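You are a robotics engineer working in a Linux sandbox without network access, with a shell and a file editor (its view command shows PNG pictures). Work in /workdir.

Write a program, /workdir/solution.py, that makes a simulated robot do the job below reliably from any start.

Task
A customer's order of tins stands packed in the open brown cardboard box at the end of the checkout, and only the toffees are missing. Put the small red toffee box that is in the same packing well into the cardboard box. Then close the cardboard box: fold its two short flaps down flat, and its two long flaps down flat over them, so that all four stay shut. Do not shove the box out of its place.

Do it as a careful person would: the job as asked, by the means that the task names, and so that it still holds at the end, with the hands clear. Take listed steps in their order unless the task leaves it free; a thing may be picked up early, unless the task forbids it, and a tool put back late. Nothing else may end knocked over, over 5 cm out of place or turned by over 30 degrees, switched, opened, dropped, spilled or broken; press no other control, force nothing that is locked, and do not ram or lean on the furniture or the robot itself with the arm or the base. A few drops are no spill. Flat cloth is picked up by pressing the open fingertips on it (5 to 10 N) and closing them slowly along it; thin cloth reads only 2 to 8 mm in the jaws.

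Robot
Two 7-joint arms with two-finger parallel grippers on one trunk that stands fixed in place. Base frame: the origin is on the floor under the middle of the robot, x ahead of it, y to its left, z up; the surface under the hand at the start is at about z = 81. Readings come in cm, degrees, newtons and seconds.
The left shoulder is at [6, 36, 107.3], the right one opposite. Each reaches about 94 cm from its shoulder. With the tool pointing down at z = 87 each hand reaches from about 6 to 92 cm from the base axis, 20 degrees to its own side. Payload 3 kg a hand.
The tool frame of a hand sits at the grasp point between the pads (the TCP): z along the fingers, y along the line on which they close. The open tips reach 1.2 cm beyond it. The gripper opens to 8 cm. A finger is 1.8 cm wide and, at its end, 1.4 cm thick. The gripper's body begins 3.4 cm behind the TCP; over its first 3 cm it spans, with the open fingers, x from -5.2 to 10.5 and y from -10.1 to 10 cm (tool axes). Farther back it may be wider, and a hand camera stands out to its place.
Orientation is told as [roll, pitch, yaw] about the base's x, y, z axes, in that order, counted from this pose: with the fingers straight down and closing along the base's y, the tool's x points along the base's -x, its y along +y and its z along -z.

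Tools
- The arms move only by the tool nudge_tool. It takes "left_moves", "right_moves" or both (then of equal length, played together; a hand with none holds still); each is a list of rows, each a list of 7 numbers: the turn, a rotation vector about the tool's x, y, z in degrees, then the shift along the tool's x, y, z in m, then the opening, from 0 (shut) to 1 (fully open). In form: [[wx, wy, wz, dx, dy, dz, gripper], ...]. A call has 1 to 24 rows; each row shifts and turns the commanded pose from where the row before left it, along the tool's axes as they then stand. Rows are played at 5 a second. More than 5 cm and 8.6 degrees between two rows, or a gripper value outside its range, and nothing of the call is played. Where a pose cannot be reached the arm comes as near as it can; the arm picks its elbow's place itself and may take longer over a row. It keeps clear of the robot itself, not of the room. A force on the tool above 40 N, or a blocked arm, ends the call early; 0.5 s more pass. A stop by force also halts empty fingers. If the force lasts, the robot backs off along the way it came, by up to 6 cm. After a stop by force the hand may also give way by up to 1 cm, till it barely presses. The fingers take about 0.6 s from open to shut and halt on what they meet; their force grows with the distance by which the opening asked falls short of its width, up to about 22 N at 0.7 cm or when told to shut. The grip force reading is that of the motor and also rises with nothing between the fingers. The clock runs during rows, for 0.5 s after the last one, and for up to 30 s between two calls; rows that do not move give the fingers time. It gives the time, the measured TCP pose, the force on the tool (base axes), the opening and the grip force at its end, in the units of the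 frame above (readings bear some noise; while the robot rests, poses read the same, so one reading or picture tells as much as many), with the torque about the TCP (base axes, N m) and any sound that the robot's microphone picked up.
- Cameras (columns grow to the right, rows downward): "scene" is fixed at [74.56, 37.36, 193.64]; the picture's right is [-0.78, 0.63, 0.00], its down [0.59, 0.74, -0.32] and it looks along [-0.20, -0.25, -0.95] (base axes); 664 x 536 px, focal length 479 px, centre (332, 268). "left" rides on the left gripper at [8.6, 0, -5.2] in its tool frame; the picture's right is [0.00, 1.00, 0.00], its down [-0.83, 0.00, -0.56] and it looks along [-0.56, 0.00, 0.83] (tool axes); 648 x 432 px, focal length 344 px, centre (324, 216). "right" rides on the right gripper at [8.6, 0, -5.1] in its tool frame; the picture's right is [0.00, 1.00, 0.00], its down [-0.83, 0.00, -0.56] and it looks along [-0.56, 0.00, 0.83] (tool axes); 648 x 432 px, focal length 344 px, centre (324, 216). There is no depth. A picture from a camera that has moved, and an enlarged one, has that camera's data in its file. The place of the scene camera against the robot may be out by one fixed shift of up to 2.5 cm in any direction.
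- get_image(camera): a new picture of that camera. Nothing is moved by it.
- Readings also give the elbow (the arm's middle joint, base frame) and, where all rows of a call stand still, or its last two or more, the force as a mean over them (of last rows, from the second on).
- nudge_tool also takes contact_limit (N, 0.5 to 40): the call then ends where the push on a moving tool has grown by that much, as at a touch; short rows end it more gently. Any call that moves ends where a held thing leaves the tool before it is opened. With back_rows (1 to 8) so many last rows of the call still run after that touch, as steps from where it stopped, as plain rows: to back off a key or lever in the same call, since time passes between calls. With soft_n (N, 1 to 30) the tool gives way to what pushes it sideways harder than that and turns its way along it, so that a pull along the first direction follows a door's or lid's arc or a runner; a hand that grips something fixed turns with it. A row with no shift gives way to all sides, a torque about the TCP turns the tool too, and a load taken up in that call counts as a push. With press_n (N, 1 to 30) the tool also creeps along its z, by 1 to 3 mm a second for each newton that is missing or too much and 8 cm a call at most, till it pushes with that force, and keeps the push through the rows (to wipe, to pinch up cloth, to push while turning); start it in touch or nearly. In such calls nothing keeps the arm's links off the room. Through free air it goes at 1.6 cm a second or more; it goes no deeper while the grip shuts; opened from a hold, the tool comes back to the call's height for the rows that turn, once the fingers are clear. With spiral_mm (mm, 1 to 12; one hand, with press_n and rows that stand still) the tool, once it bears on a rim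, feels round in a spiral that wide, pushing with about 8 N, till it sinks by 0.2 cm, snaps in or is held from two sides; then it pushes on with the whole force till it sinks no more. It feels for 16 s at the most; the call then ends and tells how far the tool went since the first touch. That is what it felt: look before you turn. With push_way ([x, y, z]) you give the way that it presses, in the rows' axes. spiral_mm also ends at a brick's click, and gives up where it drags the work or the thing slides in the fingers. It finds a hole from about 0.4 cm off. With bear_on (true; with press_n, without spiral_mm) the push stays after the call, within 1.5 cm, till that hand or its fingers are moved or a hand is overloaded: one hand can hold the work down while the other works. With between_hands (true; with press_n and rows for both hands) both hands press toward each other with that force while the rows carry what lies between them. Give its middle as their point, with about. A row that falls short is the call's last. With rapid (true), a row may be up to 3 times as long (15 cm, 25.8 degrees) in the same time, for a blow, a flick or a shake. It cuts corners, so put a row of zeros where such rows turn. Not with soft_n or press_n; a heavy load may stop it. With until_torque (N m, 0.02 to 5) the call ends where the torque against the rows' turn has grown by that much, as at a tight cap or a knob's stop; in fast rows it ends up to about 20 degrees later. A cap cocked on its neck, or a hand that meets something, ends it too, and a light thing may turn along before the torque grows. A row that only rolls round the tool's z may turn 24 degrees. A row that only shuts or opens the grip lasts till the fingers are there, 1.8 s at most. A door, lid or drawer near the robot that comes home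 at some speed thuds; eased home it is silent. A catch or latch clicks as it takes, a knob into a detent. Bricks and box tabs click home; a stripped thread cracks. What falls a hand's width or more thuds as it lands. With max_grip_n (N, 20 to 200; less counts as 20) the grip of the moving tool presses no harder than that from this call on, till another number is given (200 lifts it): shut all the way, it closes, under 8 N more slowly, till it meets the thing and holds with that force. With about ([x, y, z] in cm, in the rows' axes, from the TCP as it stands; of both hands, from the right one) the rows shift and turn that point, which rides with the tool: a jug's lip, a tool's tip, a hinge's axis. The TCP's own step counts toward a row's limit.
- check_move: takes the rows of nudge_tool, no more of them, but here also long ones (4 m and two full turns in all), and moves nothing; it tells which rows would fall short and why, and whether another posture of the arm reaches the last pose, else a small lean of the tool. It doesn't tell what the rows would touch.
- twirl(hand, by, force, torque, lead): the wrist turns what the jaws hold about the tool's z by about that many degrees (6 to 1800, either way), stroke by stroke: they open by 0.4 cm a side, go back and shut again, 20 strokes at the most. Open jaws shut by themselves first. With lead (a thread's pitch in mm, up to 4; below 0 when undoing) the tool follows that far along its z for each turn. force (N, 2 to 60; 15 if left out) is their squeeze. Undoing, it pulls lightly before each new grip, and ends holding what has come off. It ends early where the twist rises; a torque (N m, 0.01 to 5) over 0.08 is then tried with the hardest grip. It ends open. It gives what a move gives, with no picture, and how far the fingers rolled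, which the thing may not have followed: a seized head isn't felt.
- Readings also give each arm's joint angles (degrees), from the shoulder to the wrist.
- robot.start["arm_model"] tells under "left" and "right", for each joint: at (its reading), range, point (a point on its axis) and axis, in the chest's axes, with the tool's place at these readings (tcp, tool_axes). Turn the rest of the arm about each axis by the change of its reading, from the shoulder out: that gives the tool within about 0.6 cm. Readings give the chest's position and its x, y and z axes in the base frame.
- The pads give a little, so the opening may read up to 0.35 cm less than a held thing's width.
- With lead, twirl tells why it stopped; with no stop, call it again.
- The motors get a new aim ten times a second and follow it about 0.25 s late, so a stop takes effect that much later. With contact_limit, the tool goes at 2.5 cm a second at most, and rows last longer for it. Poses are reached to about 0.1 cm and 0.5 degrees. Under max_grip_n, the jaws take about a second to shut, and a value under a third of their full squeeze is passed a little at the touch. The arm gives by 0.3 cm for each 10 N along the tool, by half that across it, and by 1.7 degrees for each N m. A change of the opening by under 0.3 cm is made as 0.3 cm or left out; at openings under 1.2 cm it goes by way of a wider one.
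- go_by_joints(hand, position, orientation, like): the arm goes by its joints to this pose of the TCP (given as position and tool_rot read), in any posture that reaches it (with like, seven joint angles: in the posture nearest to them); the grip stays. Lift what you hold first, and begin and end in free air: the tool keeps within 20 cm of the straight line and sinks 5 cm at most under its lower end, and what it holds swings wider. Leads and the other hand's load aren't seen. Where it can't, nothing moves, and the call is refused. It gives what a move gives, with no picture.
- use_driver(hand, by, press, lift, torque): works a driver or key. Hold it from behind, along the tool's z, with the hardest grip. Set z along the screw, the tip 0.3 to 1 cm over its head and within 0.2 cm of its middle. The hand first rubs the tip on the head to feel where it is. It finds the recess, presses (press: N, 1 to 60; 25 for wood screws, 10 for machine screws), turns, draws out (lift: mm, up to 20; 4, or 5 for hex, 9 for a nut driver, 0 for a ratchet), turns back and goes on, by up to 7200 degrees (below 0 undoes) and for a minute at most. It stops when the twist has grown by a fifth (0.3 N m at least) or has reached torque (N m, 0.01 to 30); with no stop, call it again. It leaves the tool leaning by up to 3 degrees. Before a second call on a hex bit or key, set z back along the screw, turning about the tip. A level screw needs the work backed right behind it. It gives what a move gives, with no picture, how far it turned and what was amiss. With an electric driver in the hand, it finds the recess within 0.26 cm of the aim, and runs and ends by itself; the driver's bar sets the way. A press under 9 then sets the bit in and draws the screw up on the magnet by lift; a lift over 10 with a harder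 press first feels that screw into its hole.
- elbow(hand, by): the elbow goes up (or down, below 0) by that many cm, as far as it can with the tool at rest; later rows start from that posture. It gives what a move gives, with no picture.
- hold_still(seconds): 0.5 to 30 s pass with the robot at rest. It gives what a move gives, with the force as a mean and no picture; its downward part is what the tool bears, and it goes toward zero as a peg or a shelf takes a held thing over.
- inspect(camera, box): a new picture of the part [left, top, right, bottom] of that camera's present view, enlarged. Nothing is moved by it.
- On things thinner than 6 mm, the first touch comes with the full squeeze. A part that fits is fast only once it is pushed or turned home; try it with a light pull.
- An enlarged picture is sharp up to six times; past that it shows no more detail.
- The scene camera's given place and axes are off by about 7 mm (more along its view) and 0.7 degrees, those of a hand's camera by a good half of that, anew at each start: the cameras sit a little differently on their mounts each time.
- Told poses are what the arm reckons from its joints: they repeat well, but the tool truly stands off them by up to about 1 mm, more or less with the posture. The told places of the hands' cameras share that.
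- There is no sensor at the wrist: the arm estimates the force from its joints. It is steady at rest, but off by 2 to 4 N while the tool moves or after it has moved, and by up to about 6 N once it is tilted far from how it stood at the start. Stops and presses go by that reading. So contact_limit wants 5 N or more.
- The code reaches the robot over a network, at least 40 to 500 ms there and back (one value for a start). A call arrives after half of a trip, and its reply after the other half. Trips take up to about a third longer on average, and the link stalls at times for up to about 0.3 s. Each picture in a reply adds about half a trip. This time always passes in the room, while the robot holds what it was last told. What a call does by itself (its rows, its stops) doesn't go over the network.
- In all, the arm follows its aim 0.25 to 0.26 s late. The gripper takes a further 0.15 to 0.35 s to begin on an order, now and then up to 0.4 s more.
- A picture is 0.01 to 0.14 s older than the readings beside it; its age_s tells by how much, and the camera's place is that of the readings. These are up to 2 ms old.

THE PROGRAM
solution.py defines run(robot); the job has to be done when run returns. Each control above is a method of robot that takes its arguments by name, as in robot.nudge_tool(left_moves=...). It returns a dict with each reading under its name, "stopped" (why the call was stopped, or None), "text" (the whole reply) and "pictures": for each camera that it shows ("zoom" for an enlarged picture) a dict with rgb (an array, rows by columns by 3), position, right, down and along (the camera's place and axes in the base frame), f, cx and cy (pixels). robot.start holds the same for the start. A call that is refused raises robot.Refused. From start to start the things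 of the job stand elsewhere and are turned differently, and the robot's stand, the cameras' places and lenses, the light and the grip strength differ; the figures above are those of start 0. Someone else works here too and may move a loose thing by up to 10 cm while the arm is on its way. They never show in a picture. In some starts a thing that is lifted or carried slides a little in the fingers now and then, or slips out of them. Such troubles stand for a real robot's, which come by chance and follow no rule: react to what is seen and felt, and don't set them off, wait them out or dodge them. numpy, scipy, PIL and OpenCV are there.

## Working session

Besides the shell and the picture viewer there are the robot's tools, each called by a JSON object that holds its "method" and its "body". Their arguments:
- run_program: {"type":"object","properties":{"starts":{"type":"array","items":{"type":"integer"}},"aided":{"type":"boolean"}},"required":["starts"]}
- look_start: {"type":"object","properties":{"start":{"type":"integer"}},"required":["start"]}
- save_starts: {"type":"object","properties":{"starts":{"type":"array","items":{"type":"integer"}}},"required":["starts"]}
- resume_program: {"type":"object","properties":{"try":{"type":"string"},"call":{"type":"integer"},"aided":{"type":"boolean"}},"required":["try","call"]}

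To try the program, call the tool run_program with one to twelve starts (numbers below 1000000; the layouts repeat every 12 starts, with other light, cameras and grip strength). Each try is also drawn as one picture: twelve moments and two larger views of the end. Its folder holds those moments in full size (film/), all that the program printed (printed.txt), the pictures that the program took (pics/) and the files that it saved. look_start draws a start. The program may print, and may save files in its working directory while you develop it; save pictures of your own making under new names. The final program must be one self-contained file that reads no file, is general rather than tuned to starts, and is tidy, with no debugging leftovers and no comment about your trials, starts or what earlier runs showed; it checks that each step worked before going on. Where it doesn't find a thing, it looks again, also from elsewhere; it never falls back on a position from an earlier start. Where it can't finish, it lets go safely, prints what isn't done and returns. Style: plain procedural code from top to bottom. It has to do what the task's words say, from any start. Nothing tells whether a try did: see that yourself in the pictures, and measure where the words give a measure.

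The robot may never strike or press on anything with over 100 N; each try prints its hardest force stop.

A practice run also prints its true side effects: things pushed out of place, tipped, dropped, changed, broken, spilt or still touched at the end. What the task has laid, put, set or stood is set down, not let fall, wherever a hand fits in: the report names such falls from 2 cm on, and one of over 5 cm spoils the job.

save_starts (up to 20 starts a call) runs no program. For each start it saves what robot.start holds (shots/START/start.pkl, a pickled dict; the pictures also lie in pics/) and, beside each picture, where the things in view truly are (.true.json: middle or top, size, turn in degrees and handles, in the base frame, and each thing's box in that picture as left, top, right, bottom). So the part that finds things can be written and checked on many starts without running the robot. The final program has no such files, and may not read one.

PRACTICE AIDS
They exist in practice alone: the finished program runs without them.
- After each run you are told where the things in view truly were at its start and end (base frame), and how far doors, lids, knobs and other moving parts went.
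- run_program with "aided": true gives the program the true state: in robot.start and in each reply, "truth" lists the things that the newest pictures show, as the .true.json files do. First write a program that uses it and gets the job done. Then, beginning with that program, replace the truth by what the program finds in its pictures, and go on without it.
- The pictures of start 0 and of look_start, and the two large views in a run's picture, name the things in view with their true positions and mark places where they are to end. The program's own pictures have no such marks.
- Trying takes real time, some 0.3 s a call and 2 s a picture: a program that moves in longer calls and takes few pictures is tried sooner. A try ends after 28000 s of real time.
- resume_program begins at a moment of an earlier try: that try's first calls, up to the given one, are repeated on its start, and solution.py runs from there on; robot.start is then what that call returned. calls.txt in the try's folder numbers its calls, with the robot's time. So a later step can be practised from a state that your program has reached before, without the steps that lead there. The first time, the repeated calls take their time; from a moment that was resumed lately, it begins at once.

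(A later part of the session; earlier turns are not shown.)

View /workdir/runs/037_start67/film.png

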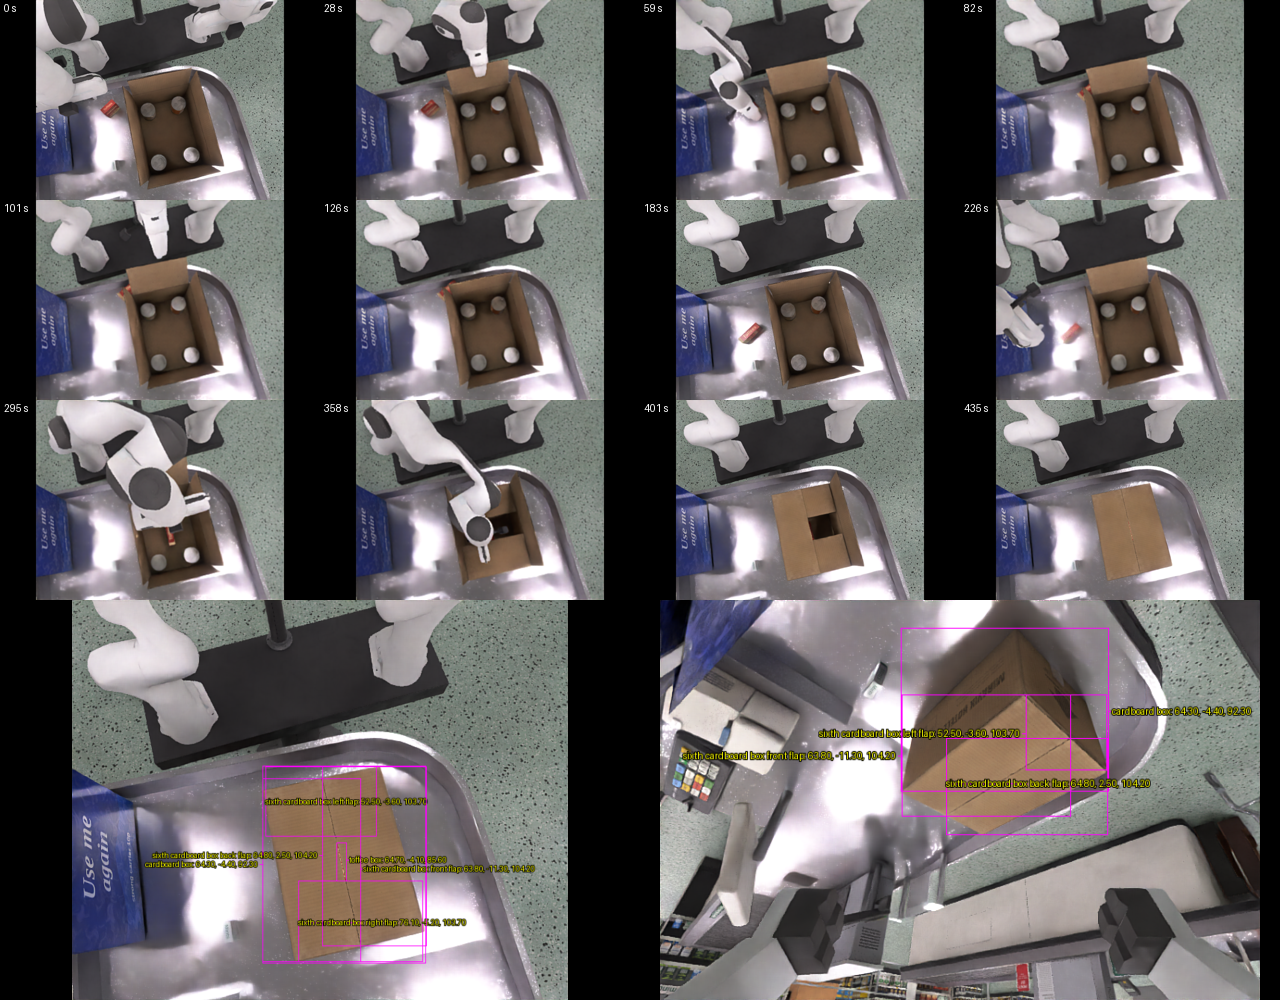

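{"method": "run_program", "body": {"starts": [200,201,202,203,204,205,206,207,208,209,210,211]}}

```text
start 200: the program ran to its end; ended at 214 s after 69 calls; force stops 0; side effects: none; picture: runs/038_start200/film.png
truly, at the start (base frame, cm): toffee box middle [42.5, -30.1, 87.0], turned 41.0 degrees; cardboard box middle [63.7, -10.2, 92.3], turned -7.0 degrees; sixth cardboard box right flap middle [82.8, -12.5, 110.6], turned to 5.0 degrees (shut -90.0, open 60.0); sixth cardboard box left flap middle [44.3, -7.9, 110.5], turned to 7.0 degrees (shut -90.0, open 60.0); sixth cardboard box front flap middle [62.0, -24.5, 111.0], turned to 6.0 degrees (shut -90.0, open 60.0); sixth cardboard box back flap middle [65.4, 3.9, 111.0], turned to 4.0 degrees (shut -90.0, open 60.0); folded carrier middle [46.3, -59.1, 108.9], turned -7.0 degrees
truly, at the end (base frame, cm): toffee box middle [61.1, -10.1, 87.6], turned 174.0 degrees; cardboard box middle [63.7, -10.2, 92.3], turned -7.0 degrees; sixth cardboard box right flap middle [75.5, -11.6, 103.7], turned to -90.0 degrees (shut -90.0, open 60.0); sixth cardboard box left flap middle [51.9, -8.8, 103.7], turned to -90.0 degrees (shut -90.0, open 60.0); sixth cardboard box front flap middle [62.9, -17.0, 104.2], turned to -90.0 degrees (shut -90.0, open 60.0); sixth cardboard box back flap middle [64.5, -3.3, 104.2], turned to -90.0 degrees (shut -90.0, open 60.0)
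truly, parts that move: sixth cardboard box right flap turns from -90 (shut) to 60 (open) degrees: 5 at the start, -90 to 5 on the way, -90 at the end; sixth cardboard box left flap turns from -90 (shut) to 60 (open) degrees: 7 at the start, -90 to 7 on the way, -90 at the end; sixth cardboard box front flap turns from -90 (shut) to 60 (open) degrees: 6 at the start, -90 to 6.1 on the way, -90 at the end; sixth cardboard box back flap turns from -90 (shut) to 60 (open) degrees: 4 at the start, -90 to 4.1 on the way, -90 at the end
The toffee box is packed and the carton is shut.

start 201: the program ran to its end; ended at 275 s after 89 calls; force stops 0; side effects: none; picture: runs/038_start201/film.png
truly, at the start (base frame, cm): toffee box middle [65.7, -21.2, 87.0], turned 109.0 degrees; cardboard box middle [72.7, 1.0, 92.3], turned -4.0 degrees; sixth cardboard box right flap middle [92.0, -0.3, 110.6], turned to 5.0 degrees (shut -90.0, open 60.0); sixth cardboard box left flap middle [53.2, 2.3, 110.5], turned to 7.0 degrees (shut -90.0, open 60.0); sixth cardboard box front flap middle [71.7, -13.4, 111.0], turned to 6.0 degrees (shut -90.0, open 60.0); sixth cardboard box back flap middle [73.7, 15.1, 111.0], turned to 4.0 degrees (shut -90.0, open 60.0); folded carrier middle [51.6, -56.1, 108.9], turned -4.0 degrees; folded carrier middle [51.5, -58.0, 108.9], turned -4.0 degrees
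truly, at the end (base frame, cm): cardboard box middle [72.7, 1.0, 92.3], turned -4.0 degrees; sixth cardboard box right flap middle [84.5, 0.2, 103.7], turned to -90.0 degrees (shut -90.0, open 60.0); sixth cardboard box left flap middle [60.9, 1.8, 103.7], turned to -90.0 degrees (shut -90.0, open 60.0); sixth cardboard box front flap middle [72.3, -5.9, 104.2], turned to -90.0 degrees (shut -90.0, open 60.0); sixth cardboard box back flap middle [73.2, 7.9, 104.2], turned to -90.0 degrees (shut -90.0, open 60.0)
truly, parts that move: sixth cardboard box right flap turns from -90 (shut) to 60 (open) degrees: 5 at the start, -90 to 5 on the way, -90 at the end; sixth cardboard box left flap turns from -90 (shut) to 60 (open) degrees: 7 at the start, -90 to 52.5 on the way, -90 at the end; sixth cardboard box front flap turns from -90 (shut) to 60 (open) degrees: 6 at the start, -90 to 36.9 on the way, -90 at the end; sixth cardboard box back flap turns from -90 (shut) to 60 (open) degrees: 4 at the start, -90 to 4.1 on the way, -90 at the end; lane eight printer lid turns from 0 (shut) to 105 (open) degrees: -0 at the start, -0 to -0 on the way, -0 at the end
The toffee box is packed and the carton is shut.

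start 202: the program ran to its end; ended at 240 s after 81 calls; force stops 0; side effects: none; picture: runs/038_start202/film.png
truly, at the start (base frame, cm): toffee box middle [50.6, -16.0, 87.0], turned 128.0 degrees; cardboard box middle [68.6, 16.6, 92.3], turned -3.0 degrees; sixth cardboard box right flap middle [87.9, 15.7, 110.6], turned to 5.0 degrees (shut -90.0, open 60.0); sixth cardboard box left flap middle [49.1, 17.6, 110.5], turned to 7.0 degrees (shut -90.0, open 60.0); sixth cardboard box front flap middle [67.9, 2.2, 111.0], turned to 6.0 degrees (shut -90.0, open 60.0); sixth cardboard box back flap middle [69.3, 30.8, 111.0], turned to 4.0 degrees (shut -90.0, open 60.0)
truly, at the end (base frame, cm): cardboard box middle [68.6, 16.6, 92.3], turned -3.0 degrees; sixth cardboard box right flap middle [80.4, 16.0, 103.7], turned to -90.0 degrees (shut -90.0, open 60.0); sixth cardboard box left flap middle [56.8, 17.2, 103.7], turned to -90.0 degrees (shut -90.0, open 60.0); sixth cardboard box front flap middle [68.3, 9.7, 104.2], turned to -90.0 degrees (shut -90.0, open 60.0); sixth cardboard box back flap middle [68.9, 23.5, 104.2], turned to -90.0 degrees (shut -90.0, open 60.0)
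truly, parts that move: sixth cardboard box right flap turns from -90 (shut) to 60 (open) degrees: 5 at the start, -90 to 5 on the way, -90 at the end; sixth cardboard box left flap turns from -90 (shut) to 60 (open) degrees: 7 at the start, -90 to 37.6 on the way, -90 at the end; sixth cardboard box front flap turns from -90 (shut) to 60 (open) degrees: 6 at the start, -90 to 6.1 on the way, -90 at the end; sixth cardboard box back flap turns from -90 (shut) to 60 (open) degrees: 4 at the start, -90 to 4.1 on the way, -90 at the end
The toffee box is packed and the carton is shut.

start 203: the program ran to its end; ended at 321 s after 105 calls; force stops 0; side effects: none; picture: runs/038_start203/film.png
truly, at the start (base frame, cm): toffee box middle [53.6, -6.8, 87.0], turned 109.0 degrees; cardboard box middle [67.5, 23.0, 92.3], turned 4.0 degrees; sixth cardboard box right flap middle [86.7, 24.3, 110.6], turned to 5.0 degrees (shut -90.0, open 60.0); sixth cardboard box left flap middle [48.0, 21.6, 110.5], turned to 7.0 degrees (shut -90.0, open 60.0); sixth cardboard box front flap middle [68.4, 8.6, 111.0], turned to 6.0 degrees (shut -90.0, open 60.0); sixth cardboard box back flap middle [66.5, 37.1, 111.0], turned to 4.0 degrees (shut -90.0, open 60.0)
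truly, at the end (base frame, cm): cardboard box middle [67.5, 23.0, 92.3], turned 4.0 degrees; sixth cardboard box right flap middle [79.3, 23.8, 103.7], turned to -90.0 degrees (shut -90.0, open 60.0); sixth cardboard box left flap middle [55.6, 22.2, 103.7], turned to -90.0 degrees (shut -90.0, open 60.0); sixth cardboard box front flap middle [67.9, 16.1, 104.2], turned to -90.0 degrees (shut -90.0, open 60.0); sixth cardboard box back flap middle [67.0, 29.8, 104.2], turned to -90.0 degrees (shut -90.0, open 60.0)
truly, parts that move: sixth cardboard box right flap turns from -90 (shut) to 60 (open) degrees: 5 at the start, -90 to 5 on the way, -90 at the end; sixth cardboard box left flap turns from -90 (shut) to 60 (open) degrees: 7 at the start, -90 to 7 on the way, -90 at the end; sixth cardboard box front flap turns from -90 (shut) to 60 (open) degrees: 6 at the start, -90 to 6.1 on the way, -90 at the end; sixth cardboard box back flap turns from -90 (shut) to 60 (open) degrees: 4 at the start, -90 to 4.1 on the way, -90 at the end
The left hand has missed or lost the toffee box.
The toffee box is packed and the carton is shut.

start 204: the program ran to its end; ended at 411 s after 131 calls; force stops 0; side effects: none; picture: runs/038_start204/film.png
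truly, at the start (base frame, cm): toffee box middle [62.0, 2.0, 87.0], turned 153.0 degrees; cardboard box middle [66.1, 27.3, 92.3], turned 2.0 degrees; sixth cardboard box right flap middle [85.4, 28.0, 110.6], turned to 5.0 degrees (shut -90.0, open 60.0); sixth cardboard box left flap middle [46.6, 26.6, 110.5], turned to 7.0 degrees (shut -90.0, open 60.0); sixth cardboard box front flap middle [66.7, 12.9, 111.0], turned to 6.0 degrees (shut -90.0, open 60.0); sixth cardboard box back flap middle [65.6, 41.5, 111.0], turned to 4.0 degrees (shut -90.0, open 60.0)
truly, at the end (base frame, cm): cardboard box middle [66.1, 27.3, 92.3], turned 2.0 degrees; sixth cardboard box right flap middle [78.0, 27.8, 103.7], turned to -90.0 degrees (shut -90.0, open 60.0); sixth cardboard box left flap middle [54.3, 26.9, 103.7], turned to -90.0 degrees (shut -90.0, open 60.0); sixth cardboard box front flap middle [66.4, 20.4, 104.2], turned to -90.0 degrees (shut -90.0, open 60.0); sixth cardboard box back flap middle [65.9, 34.2, 104.2], turned to -90.0 degrees (shut -90.0, open 60.0)
truly, parts that move: sixth cardboard box right flap turns from -90 (shut) to 60 (open) degrees: 5 at the start, -90 to 5 on the way, -90 at the end; sixth cardboard box left flap turns from -90 (shut) to 60 (open) degrees: 7 at the start, -90 to 7 on the way, -90 at the end; sixth cardboard box front flap turns from -90 (shut) to 60 (open) degrees: 6 at the start, -90 to 6.1 on the way, -90 at the end; sixth cardboard box back flap turns from -90 (shut) to 60 (open) degrees: 4 at the start, -90 to 35.5 on the way, -90 at the end
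The left hand has missed or lost the toffee box.
The left hand has missed or lost the toffee box.
The toffee box is packed and the carton is shut.

start 205: the program ran to its end; ended at 230 s after 78 calls; force stops 0; side effects: none; picture: runs/038_start205/film.png
truly, at the start (base frame, cm): toffee box middle [59.4, -15.5, 87.0], turned 165.0 degrees; cardboard box middle [67.4, 9.1, 92.3], turned -5.0 degrees; sixth cardboard box right flap middle [86.6, 7.4, 110.6], turned to 5.0 degrees (shut -90.0, open 60.0); sixth cardboard box left flap middle [47.9, 10.9, 110.5], turned to 7.0 degrees (shut -90.0, open 60.0); sixth cardboard box front flap middle [66.1, -5.2, 111.0], turned to 6.0 degrees (shut -90.0, open 60.0); sixth cardboard box back flap middle [68.7, 23.2, 111.0], turned to 4.0 degrees (shut -90.0, open 60.0)
truly, at the end (base frame, cm): cardboard box middle [67.4, 9.1, 92.3], turned -5.0 degrees; sixth cardboard box right flap middle [79.2, 8.1, 103.7], turned to -90.0 degrees (shut -90.0, open 60.0); sixth cardboard box left flap middle [55.6, 10.2, 103.7], turned to -90.0 degrees (shut -90.0, open 60.0); sixth cardboard box front flap middle [66.8, 2.2, 104.2], turned to -90.0 degrees (shut -90.0, open 60.0); sixth cardboard box back flap middle [68.0, 16.0, 104.2], turned to -90.0 degrees (shut -90.0, open 60.0)
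truly, parts that move: sixth cardboard box right flap turns from -90 (shut) to 60 (open) degrees: 5 at the start, -90 to 5 on the way, -90 at the end; sixth cardboard box left flap turns from -90 (shut) to 60 (open) degrees: 7 at the start, -90 to 36.3 on the way, -90 at the end; sixth cardboard box front flap turns from -90 (shut) to 60 (open) degrees: 6 at the start, -90 to 6.1 on the way, -90 at the end; sixth cardboard box back flap turns from -90 (shut) to 60 (open) degrees: 4 at the start, -90 to 4.1 on the way, -90 at the end
The toffee box is packed and the carton is shut.

start 206: the program ran to its end; ended at 207 s after 77 calls; force stops 0; side effects: none; picture: runs/038_start206/film.png
truly, at the start (base frame, cm): toffee box middle [60.1, -19.3, 87.0], turned -44.0 degrees; cardboard box middle [65.7, 14.4, 92.3], turned -5.0 degrees; sixth cardboard box right flap middle [84.9, 12.6, 110.6], turned to 5.0 degrees (shut -90.0, open 60.0); sixth cardboard box left flap middle [46.2, 16.1, 110.5], turned to 7.0 degrees (shut -90.0, open 60.0); sixth cardboard box front flap middle [64.4, 0.0, 111.0], turned to 6.0 degrees (shut -90.0, open 60.0); sixth cardboard box back flap middle [67.0, 28.5, 111.0], turned to 4.0 degrees (shut -90.0, open 60.0)
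truly, at the end (base frame, cm): cardboard box middle [65.7, 14.4, 92.3], turned -5.0 degrees; sixth cardboard box right flap middle [77.5, 13.3, 103.7], turned to -90.0 degrees (shut -90.0, open 60.0); sixth cardboard box left flap middle [53.9, 15.4, 103.7], turned to -90.0 degrees (shut -90.0, open 60.0); sixth cardboard box front flap middle [65.0, 7.5, 104.2], turned to -90.0 degrees (shut -90.0, open 60.0); sixth cardboard box back flap middle [66.3, 21.2, 104.2], turned to -90.0 degrees (shut -90.0, open 60.0)
truly, parts that move: sixth cardboard box right flap turns from -90 (shut) to 60 (open) degrees: 5 at the start, -90 to 5 on the way, -90 at the end; sixth cardboard box left flap turns from -90 (shut) to 60 (open) degrees: 7 at the start, -90 to 7 on the way, -90 at the end; sixth cardboard box front flap turns from -90 (shut) to 60 (open) degrees: 6 at the start, -90 to 6.1 on the way, -90 at the end; sixth cardboard box back flap turns from -90 (shut) to 60 (open) degrees: 4 at the start, -90 to 4.1 on the way, -90 at the end
The toffee box is packed and the carton is shut.

start 207: the program ran to its end; ended at 255 s after 94 calls; force stops 0; side effects: none; picture: runs/038_start207/film.png
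truly, at the start (base frame, cm): toffee box middle [54.3, -14.0, 87.0], turned -101.0 degrees; cardboard box middle [67.6, 16.7, 92.3], turned 5.0 degrees; sixth cardboard box right flap middle [86.8, 18.4, 110.6], turned to 5.0 degrees (shut -90.0, open 60.0); sixth cardboard box left flap middle [48.1, 15.0, 110.5], turned to 7.0 degrees (shut -90.0, open 60.0); sixth cardboard box front flap middle [68.8, 2.4, 111.0], turned to 6.0 degrees (shut -90.0, open 60.0); sixth cardboard box back flap middle [66.4, 30.8, 111.0], turned to 4.0 degrees (shut -90.0, open 60.0)
truly, at the end (base frame, cm): cardboard box middle [67.6, 16.7, 92.3], turned 5.0 degrees; sixth cardboard box right flap middle [79.4, 17.7, 103.7], turned to -90.0 degrees (shut -90.0, open 60.0); sixth cardboard box left flap middle [55.8, 15.7, 103.7], turned to -90.0 degrees (shut -90.0, open 60.0); sixth cardboard box front flap middle [68.2, 9.8, 104.2], turned to -90.0 degrees (shut -90.0, open 60.0); sixth cardboard box back flap middle [67.0, 23.6, 104.2], turned to -90.0 degrees (shut -90.0, open 60.0)
truly, parts that move: sixth cardboard box right flap turns from -90 (shut) to 60 (open) degrees: 5 at the start, -90 to 5 on the way, -90 at the end; sixth cardboard box left flap turns from -90 (shut) to 60 (open) degrees: 7 at the start, -90 to 35.4 on the way, -90 at the end; sixth cardboard box front flap turns from -90 (shut) to 60 (open) degrees: 6 at the start, -90 to 6.1 on the way, -90 at the end; sixth cardboard box back flap turns from -90 (shut) to 60 (open) degrees: 4 at the start, -90 to 4.1 on the way, -90 at the end
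The left hand has missed or lost the toffee box.
The left hand has missed or lost the toffee box.
The toffee box is packed and the carton is shut.

start 208: the program ran to its end; ended at 241 s after 79 calls; force stops 0; side effects: none; picture: runs/038_start208/film.png
truly, at the start (base frame, cm): toffee box middle [61.4, -20.3, 87.0], turned -179.0 degrees; cardboard box middle [70.9, 18.1, 92.3], turned -4.0 degrees; sixth cardboard box right flap middle [90.1, 16.6, 110.6], turned to 5.0 degrees (shut -90.0, open 60.0); sixth cardboard box left flap middle [51.4, 19.5, 110.5], turned to 7.0 degrees (shut -90.0, open 60.0); sixth cardboard box front flap middle [69.8, 3.7, 111.0], turned to 6.0 degrees (shut -90.0, open 60.0); sixth cardboard box back flap middle [71.9, 32.2, 111.0], turned to 4.0 degrees (shut -90.0, open 60.0)
truly, at the end (base frame, cm): toffee box middle [70.9, 18.1, 87.6], turned 146.0 degrees; cardboard box middle [70.9, 18.1, 92.3], turned -4.0 degrees; sixth cardboard box right flap middle [82.7, 17.2, 103.7], turned to -90.0 degrees (shut -90.0, open 60.0); sixth cardboard box left flap middle [59.1, 18.9, 103.7], turned to -90.0 degrees (shut -90.0, open 60.0); sixth cardboard box front flap middle [70.4, 11.2, 104.2], turned to -90.0 degrees (shut -90.0, open 60.0); sixth cardboard box back flap middle [71.4, 25.0, 104.2], turned to -90.0 degrees (shut -90.0, open 60.0)
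truly, parts that move: sixth cardboard box right flap turns from -90 (shut) to 60 (open) degrees: 5 at the start, -90 to 5 on the way, -90 at the end; sixth cardboard box left flap turns from -90 (shut) to 60 (open) degrees: 7 at the start, -90 to 35.1 on the way, -90 at the end; sixth cardboard box front flap turns from -90 (shut) to 60 (open) degrees: 6 at the start, -90 to 6.1 on the way, -90 at the end; sixth cardboard box back flap turns from -90 (shut) to 60 (open) degrees: 4 at the start, -90 to 4.1 on the way, -90 at the end
The toffee box is packed and the carton is shut.

start 209: the program ran to its end; ended at 351 s after 124 calls; force stops 0; side effects: none; picture: runs/038_start209/film.png
truly, at the start (base frame, cm): toffee box middle [48.0, -13.0, 87.0], turned -112.0 degrees; cardboard box middle [70.4, 6.6, 92.3], turned -7.0 degrees; sixth cardboard box right flap middle [89.5, 4.4, 110.6], turned to 5.0 degrees (shut -90.0, open 60.0); sixth cardboard box left flap middle [51.0, 8.9, 110.5], turned to 7.0 degrees (shut -90.0, open 60.0); sixth cardboard box front flap middle [68.7, -7.7, 111.0], turned to 6.0 degrees (shut -90.0, open 60.0); sixth cardboard box back flap middle [72.0, 20.7, 111.0], turned to 4.0 degrees (shut -90.0, open 60.0)
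truly, at the end (base frame, cm): cardboard box middle [70.4, 6.6, 92.3], turned -7.0 degrees; sixth cardboard box right flap middle [82.2, 5.2, 103.7], turned to -90.0 degrees (shut -90.0, open 60.0); sixth cardboard box left flap middle [58.6, 8.0, 103.7], turned to -90.0 degrees (shut -90.0, open 60.0); sixth cardboard box front flap middle [69.6, -0.2, 104.2], turned to -90.0 degrees (shut -90.0, open 60.0); sixth cardboard box back flap middle [71.2, 13.5, 104.2], turned to -90.0 degrees (shut -90.0, open 60.0)
truly, parts that move: sixth cardboard box right flap turns from -90 (shut) to 60 (open) degrees: 5 at the start, -90 to 5 on the way, -90 at the end; sixth cardboard box left flap turns from -90 (shut) to 60 (open) degrees: 7 at the start, -90 to 35.3 on the way, -90 at the end; sixth cardboard box front flap turns from -90 (shut) to 60 (open) degrees: 6 at the start, -90 to 6.1 on the way, -90 at the end; sixth cardboard box back flap turns from -90 (shut) to 60 (open) degrees: 4 at the start, -90 to 4.1 on the way, -90 at the end
The left hand has missed or lost the toffee box.
The left hand has missed or lost the toffee box.
The toffee box is packed and the carton is shut.

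start 210: the program ran to its end; ended at 246 s after 77 calls; force stops 0; side effects: none; picture: runs/038_start210/film.png
truly, at the start (base frame, cm): toffee box middle [55.5, -32.9, 87.0], turned 102.0 degrees; cardboard box middle [64.0, 1.6, 92.3], turned -1.0 degrees; sixth cardboard box right flap middle [83.3, 1.2, 110.6], turned to 5.0 degrees (shut -90.0, open 60.0); sixth cardboard box left flap middle [44.5, 2.1, 110.5], turned to 7.0 degrees (shut -90.0, open 60.0); sixth cardboard box front flap middle [63.6, -12.8, 111.0], turned to 6.0 degrees (shut -90.0, open 60.0); sixth cardboard box back flap middle [64.3, 15.8, 111.0], turned to 4.0 degrees (shut -90.0, open 60.0)
truly, at the end (base frame, cm): toffee box middle [66.8, 1.5, 87.6], turned 30.0 degrees; cardboard box middle [64.0, 1.6, 92.3], turned -1.0 degrees; sixth cardboard box right flap middle [75.8, 1.3, 103.7], turned to -90.0 degrees (shut -90.0, open 60.0); sixth cardboard box left flap middle [52.1, 1.9, 103.7], turned to -90.0 degrees (shut -90.0, open 60.0); sixth cardboard box front flap middle [63.8, -5.3, 104.2], turned to -90.0 degrees (shut -90.0, open 60.0); sixth cardboard box back flap middle [64.2, 8.5, 104.2], turned to -90.0 degrees (shut -90.0, open 60.0)
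truly, parts that move: sixth cardboard box right flap turns from -90 (shut) to 60 (open) degrees: 5 at the start, -90 to 5 on the way, -90 at the end; sixth cardboard box left flap turns from -90 (shut) to 60 (open) degrees: 7 at the start, -90 to 36.9 on the way, -90 at the end; sixth cardboard box front flap turns from -90 (shut) to 60 (open) degrees: 6 at the start, -90 to 6.1 on the way, -90 at the end; sixth cardboard box back flap turns from -90 (shut) to 60 (open) degrees: 4 at the start, -90 to 4.1 on the way, -90 at the end
The toffee box is packed and the carton is shut.

start 211: the program ran to its end; ended at 225 s after 77 calls; force stops 0; side effects: none; picture: runs/038_start211/film.png
truly, at the start (base frame, cm): toffee box middle [43.3, -30.5, 87.0], turned 120.0 degrees; cardboard box middle [64.3, -4.4, 92.3], turned -4.0 degrees; sixth cardboard box right flap middle [83.6, -5.8, 110.6], turned to 5.0 degrees (shut -90.0, open 60.0); sixth cardboard box left flap middle [44.8, -3.0, 110.5], turned to 7.0 degrees (shut -90.0, open 60.0); sixth cardboard box front flap middle [63.3, -18.8, 111.0], turned to 6.0 degrees (shut -90.0, open 60.0); sixth cardboard box back flap middle [65.3, 9.7, 111.0], turned to 4.0 degrees (shut -90.0, open 60.0); folded carrier middle [49.1, -56.2, 108.9], turned -4.0 degrees; folded carrier middle [48.9, -58.1, 108.9], turned -4.0 degrees; folded carrier middle [48.8, -60.0, 108.9], turned -4.0 degrees; folded carrier middle [48.7, -61.9, 108.9], turned -4.0 degrees; folded carrier middle [48.5, -63.8, 108.9], turned -4.0 degrees; bean tin middle [51.9, 4.5, 87.1], turned -4.0 degrees
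truly, at the end (base frame, cm): cardboard box middle [64.3, -4.4, 92.3], turned -4.0 degrees; sixth cardboard box right flap middle [76.1, -5.2, 103.7], turned to -90.0 degrees (shut -90.0, open 60.0); sixth cardboard box left flap middle [52.5, -3.6, 103.7], turned to -90.0 degrees (shut -90.0, open 60.0); sixth cardboard box front flap middle [63.8, -11.3, 104.2], turned to -90.0 degrees (shut -90.0, open 60.0); sixth cardboard box back flap middle [64.8, 2.5, 104.2], turned to -90.0 degrees (shut -90.0, open 60.0)
truly, parts that move: sixth cardboard box right flap turns from -90 (shut) to 60 (open) degrees: 5 at the start, -90 to 5 on the way, -90 at the end; sixth cardboard box left flap turns from -90 (shut) to 60 (open) degrees: 7 at the start, -90 to 34 on the way, -90 at the end; sixth cardboard box front flap turns from -90 (shut) to 60 (open) degrees: 6 at the start, -90 to 6.1 on the way, -90 at the end; sixth cardboard box back flap turns from -90 (shut) to 60 (open) degrees: 4 at the start, -90 to 4.1 on the way, -90 at the end
The toffee box is packed and the carton is shut.
```

View /workdir/runs/038_start203/film.png

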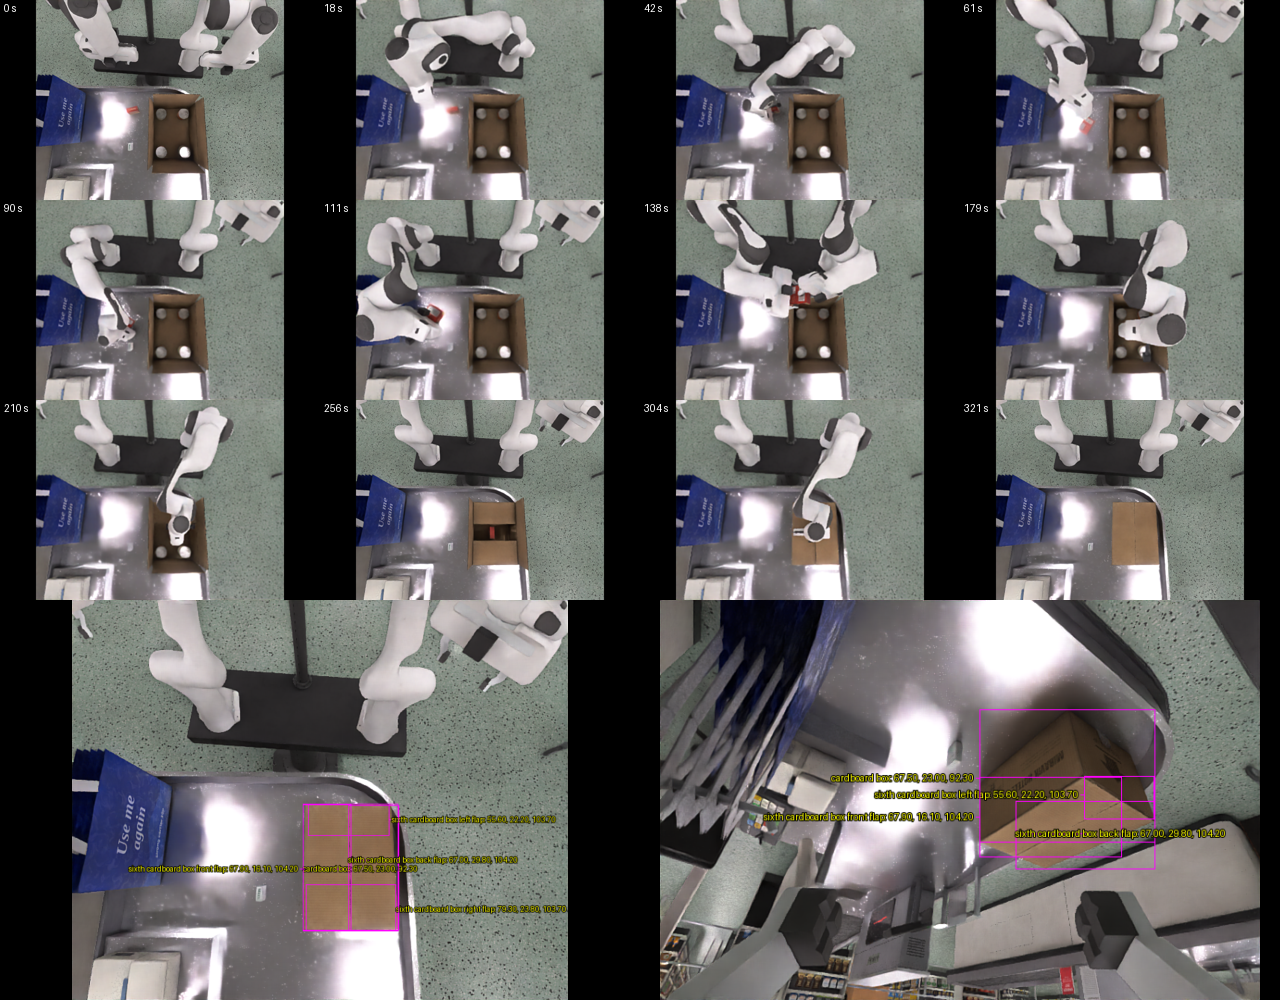

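View /workdir/runs/038_start207/film.png

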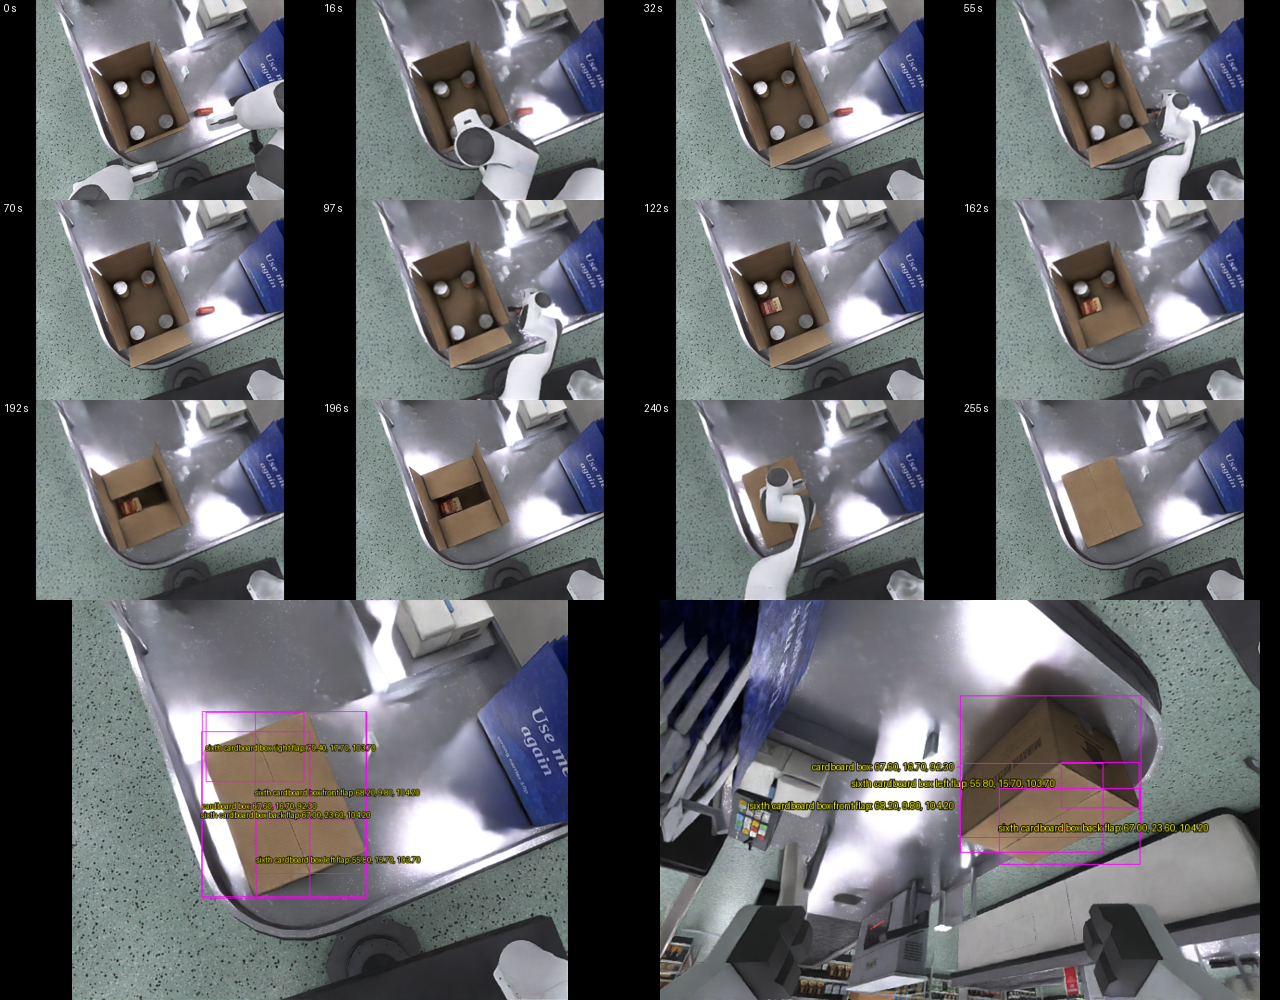

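```bash
cd /workdir && ls runs/038_start207 runs/038_start207/pics | head -90; for s in 203 204 207 209; do echo == $s; awk '{printf "%s:%s:%s ", $1,$2,substr($4,1,2)} END{print ""}' runs/038_start$s/calls.txt | cut -c1-1500; done
```

```text
runs/038_start207:
calls.txt
film
film.png
pics
printed.txt
solution.py

runs/038_start207/pics:
000_left.json
000_left.png
000_right.json
000_right.png
000_scene.json
000_scene.png
003_scene.json
003_scene.png
004_left.json
004_left.png
005_right.json
005_right.png
007_left.json
007_left.png
018_scene.json
018_scene.png
019_left.json
019_left.png
020_right.json
020_right.png
024_left.json
024_left.png
036_scene.json
036_scene.png
037_left.json
037_left.png
038_right.json
038_right.png
040_right.json
040_right.png
046_left.json
046_left.png
061_scene.json
061_scene.png
062_left.json
062_left.png
063_right.json
063_right.png
066_left.json
066_left.png
076_scene.json
076_scene.png
077_left.json
077_left.png
078_right.json
078_right.png
086_scene.json
086_scene.png
087_left.json
087_left.png
088_right.json
088_right.png
090_scene.json
090_scene.png
091_left.json
091_left.png
092_right.json
092_right.png
099_scene.json
099_scene.png
100_left.json
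100_left.png
101_right.json
101_right.png
108_scene.json
108_scene.png
109_left.json
109_left.png
110_right.json
110_right.png
112_scene.json
112_scene.png
113_left.json
113_left.png
114_right.json
114_right.png
== 203
1:1.9:go 2:4.8:go 3:5.2:ge 4:5.8:ge 5:6.4:ge 6:9.3:go 7:9.7:ge 8:12.4:go 9:17.6:go 10:30.7:nu 11:31.1:ge 12:35.8:nu 13:38.1:nu 14:42.0:nu 15:44.1:nu 16:47.5:nu 17:50.2:nu 18:52.5:nu 19:55.6:go 20:56.0:ge 21:56.6:ge 22:57.2:ge 23:60.8:go 24:61.1:ge 25:64.1:go 26:68.9:go 27:84.4:nu 28:84.8:ge 29:90.2:nu 30:93.5:nu 31:97.8:nu 32:100.0:nu 33:101.1:nu 34:103.2:nu 35:105.3:nu 36:111.0:nu 37:112.3:nu 38:114.3:go 39:116.0:go 40:118.4:go 41:120.3:go 42:123.0:nu 43:128.9:nu 44:134.8:nu 45:137.7:nu 46:139.9:nu 47:142.1:nu 48:144.6:go 49:148.7:go 50:153.0:go 51:169.4:nu 52:172.9:nu 53:175.0:nu 54:178.8:nu 55:182.8:go 56:183.2:ge 57:183.8:ge 58:184.3:ge 59:186.8:nu 60:189.8:go 61:190.2:ge 62:193.1:go 63:195.5:go 64:210.2:nu 65:213.9:nu 66:216.8:nu 67:219.4:go 68:219.8:ge 69:220.4:ge 70:221.0:ge 71:224.8:go 72:240.2:nu 73:243.7:nu 74:246.5:nu 75:249.8:go 76:250.1:ge 77:250.7:ge 78:251.3:ge 79:255.5:ho 80:255.9:ge 81:256.5:ge 82:257.1:ge 83:260.6:go 84:275.0:nu 85:278.3:nu 86:281.1:nu 87:284.6:go 88:284.9:ge 89:285.5:ge 90:286.1:ge 91:289.4:go 92:303.8:nu 93:307.4:nu 94:310.3:nu 95:313.3:go 96:313.7:ge 97:314.3:ge 98:314.9:ge 99:319.1:ho 100:319.5:ge 101:320.1:ge 102:320.7:ge 
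== 204
1:1.9:go 2:5.1:go 3:5.5:ge 4:6.3:ge 5:7.0:ge 6:10.7:go 7:11.2:ge 8:14.7:go 9:20.6:go 10:34.6:nu 11:35.1:ge 12:40.0:nu 13:42.7:nu 14:46.3:nu 15:48.5:nu 16:50.0:nu 17:54.3:nu 18:56.7:nu 19:59.8:go 20:60.2:ge 21:61.0:ge 22:61.7:ge 23:65.9:go 24:66.4:ge 25:69.4:go 26:72.2:go 27:74.9:go 28:77.3:nu 29:94.1:nu 30:97.1:nu 31:100.8:nu 32:106.6:nu 33:108.4:nu 34:114.2:nu 35:115.8:nu 36:118.1:nu 37:120.2:go 38:122.6:go 39:123.0:ge 40:123.7:ge 41:124.5:ge 42:127.9:go 43:130.1:go 44:130.5:ge 45:133.6:go 46:136.3:go 47:139.4:go 48:142.3:go 49:158.6:nu 50:159.1:ge 51:164.6:nu 52:167.7:nu 53:171.9:nu 54:174.2:nu 55:175.4:nu 56:177.3:nu 57:179.5:nu 58:185.3:nu 59:186.7:nu 60:189.7:go 61:191.5:go 62:193.5:go 63:196.0:nu 64:202.0:nu 65:208.8:nu 66:211.5:nu 67:213.3:nu 68:215.6:nu 69:218.3:go 70:222.5:go 71:225.7:go 72:236.2:nu 73:239.4:nu 74:243.5:go 75:244.0:ge 76:244.7:ge 77:245.4:ge 78:248.2:nu 79:251.0:go 80:251.5:ge 81:254.9:go 82:258.3:go 83:273.8:nu 84:277.4:nu 85:280.4:nu 86:282.9:go 87:283.3:ge 88:284.0:ge 89:284.7:ge 90:288.0:go 91:297.1:nu 92:298.7:nu 93:300.7:nu 94:303.4:go 95:303.8:ge 96:304.6:ge 97:305.3:ge 98:309.1:go 99:324.3:nu 100:328.1:nu 101:331.1:nu 102:334.2:go 103:334.6:ge 104:335.4:ge 105:336.1:ge 106:340.5:ho 107:341.0:ge 108:341.7:ge 109:342.4:ge 110:346.2:go 111:360.7:nu 112:364.4:nu 113:367.4:nu 114:370.0:go 115:370.5:ge 116:371.2:ge 117:371.9:ge 118:375.1:go 119:393.0:nu 120:396.7:nu 121:399.7:nu 122:402.5:go 123:403.0:ge 124:403.7:ge 125:404.4:ge 126:408.8:ho 127:4
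== 207
1:2.0:go 2:4.5:go 3:4.6:ge 4:4.7:ge 5:4.9:ge 6:7.9:go 7:7.9:ge 8:10.5:go 9:16.0:go 10:25.1:nu 11:26.4:nu 12:29.0:nu 13:31.5:go 14:31.6:ge 15:31.7:ge 16:31.9:ge 17:35.6:go 18:48.4:nu 19:48.5:ge 20:52.7:nu 21:54.7:nu 22:57.6:nu 23:59.9:nu 24:61.0:nu 25:65.0:nu 26:66.9:nu 27:69.7:go 28:69.7:ge 29:69.9:ge 30:70.0:ge 31:72.6:go 32:72.7:ge 33:74.8:go 34:78.4:go 35:91.2:nu 36:91.3:ge 37:95.5:nu 38:97.5:nu 39:100.4:nu 40:102.2:nu 41:106.7:nu 42:109.0:go 43:110.7:go 44:117.4:nu 45:119.3:nu 46:122.1:go 47:122.1:ge 48:122.3:ge 49:122.4:ge 50:124.6:nu 51:127.8:go 52:127.8:ge 53:130.7:go 54:134.4:go 55:152.3:nu 56:155.8:nu 57:159.1:nu 58:162.0:go 59:162.1:ge 60:162.2:ge 61:162.4:ge 62:166.9:go 63:182.1:nu 64:185.4:nu 65:187.9:nu 66:192.2:go 67:192.3:ge 68:192.4:ge 69:192.6:ge 70:196.3:ho 71:196.4:ge 72:196.6:ge 73:196.7:ge 74:199.8:go 75:214.0:nu 76:217.2:nu 77:219.8:nu 78:222.6:go 79:222.7:ge 80:222.8:ge 81:223.0:ge 82:226.4:go 83:240.4:nu 84:243.8:nu 85:246.5:nu 86:250.0:go 87:250.0:ge 88:250.2:ge 89:250.3:ge 90:254.1:ho 91:254.2:ge 92:254.3:ge 93:254.5:ge 
== 209
1:2.0:go 2:4.5:go 3:4.5:ge 4:4.7:ge 5:4.8:ge 6:7.5:go 7:7.6:ge 8:10.2:go 9:16.0:go 10:24.6:nu 11:25.8:nu 12:28.4:nu 13:30.8:go 14:30.8:ge 15:30.9:ge 16:31.0:ge 17:37.1:go 18:50.0:nu 19:50.0:ge 20:54.4:nu 21:56.3:nu 22:59.9:nu 23:61.6:nu 24:66.5:nu 25:67.7:nu 26:69.7:nu 27:74.0:go 28:74.1:ge 29:74.2:ge 30:74.3:ge 31:77.7:go 32:77.7:ge 33:80.5:go 34:83.5:go 35:85.3:nu 36:101.8:nu 37:104.4:nu 38:107.7:nu 39:112.3:nu 40:117.6:nu 41:118.8:nu 42:120.5:nu 43:122.5:go 44:122.6:ge 45:122.7:ge 46:122.8:ge 47:126.2:go 48:126.3:ge 49:129.0:go 50:133.2:go 51:149.1:nu 52:149.1:ge 53:154.0:nu 54:156.8:nu 55:160.7:nu 56:162.7:nu 57:163.6:nu 58:165.3:nu 59:167.1:nu 60:172.4:nu 61:173.4:nu 62:176.8:go 63:178.4:go 64:180.8:nu 65:186.3:nu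 66:191.9:nu 67:194.5:nu 68:196.3:nu 69:198.3:nu 70:200.9:go 71:205.8:go 72:214.3:nu 73:216.3:nu 74:219.2:go 75:219.2:ge 76:219.4:ge 77:219.5:ge 78:221.6:nu 79:224.2:go 80:224.3:ge 81:227.4:go 82:231.2:go 83:249.8:nu 84:253.0:nu 85:255.7:nu 86:258.4:go 87:258.5:ge 88:258.6:ge 89:258.7:ge 90:261.8:go 91:263.6:go 92:279.8:nu 93:281.1:nu 94:284.5:nu 95:287.0:nu 96:289.9:go 97:289.9:ge 98:290.0:ge 99:290.1:ge 100:293.9:ho 101:293.9:ge 102:294.2:ge 103:294.4:ge 104:297.5:go 105:311.4:nu 106:314.6:nu 107:317.1:nu 108:320.0:go 109:320.1:ge 110:320.2:ge 111:320.3:ge 112:323.6:go 113:337.5:nu 114:340.9:nu 115:343.4:nu 116:346.2:go 117:346.2:ge 118:346.4:ge 119:346.4:ge 120:350.2:ho 121:350.2:ge 122:350.4:ge 123:350.5:ge 
```

```bash
cd /workdir && cat > dev/inside.py <<'E'
import sys,glob,os,re
from PIL import Image, ImageDraw
dirs=sorted(glob.glob(f'runs/{sys.argv[1]}_start*'))
W,H=324,216
M=Image.new('RGB',(W*4,H*((len(dirs)+3)//4)))
for i,d in enumerate(dirs):
    p=sorted(glob.glob(d+'/pics/*.png'))
    names=[os.path.basename(x)[:-4].split('_') for x in p]
    lone=[x for j,(x,n) in enumerate(zip(p,names)) if n[1]!='scene' and int(n[0])>0 and not any(m[1]=='scene' and 0<int(n[0])-int(m[0])<=2 for m in names)]
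    im=Image.open(lone[-1]).convert('RGB').crop((90,60,558,372)).resize((W,H))
    ImageDraw.Draw(im).text((4,4),d[-8:]+' '+os.path.basename(lone[-1]),fill='yellow')
    M.paste(im,(i%4*W,i//4*H))
M.save('dev/a.png')
E
python dev/inside.py 038; cat dev/slips.py | head -40
```

```text
import re,glob,sys,numpy as np
np.set_printoptions(precision=0,suppress=True)
for f in sorted(g for p in sys.argv[1:] for g in glob.glob(f'/workdir/runs/{p}/log.txt')):
    L=open(f).read().split('\n'); c=np.array(re.search(r'C\[([^]]*)\]',L[0]).group(1).split(),float); a=np.radians(c[2]); R=np.array([[np.cos(a),-np.sin(a)],[np.sin(a),np.cos(a)]])
    T=None; pend=None; n=0
    for l in L:
        m=re.search(r' T\[([^]]*)\]',l)
        if m: T=np.array(m.group(1).split(','),float)
        if ' grip ' in l: tg=int(l[1:l.index(']')]); n+=1
        if 'left the tool' in l and '  stop' in l or 'carry stopped' in l: pend=(np.array(re.search(r' [lr] \[([^]]*)\]',l).group(1).split(),float),int(l[1:l.index(']')])-tg,n)
        if pend and '] survey' in l:
            print(f[14:25],'grip',pend[2],'after',pend[1],'s z',pend[0][2],'from',(pend[0][:2]-c[:2])@R,'to',(T[:2]-c[:2])@R,T[2]); pend=None
```

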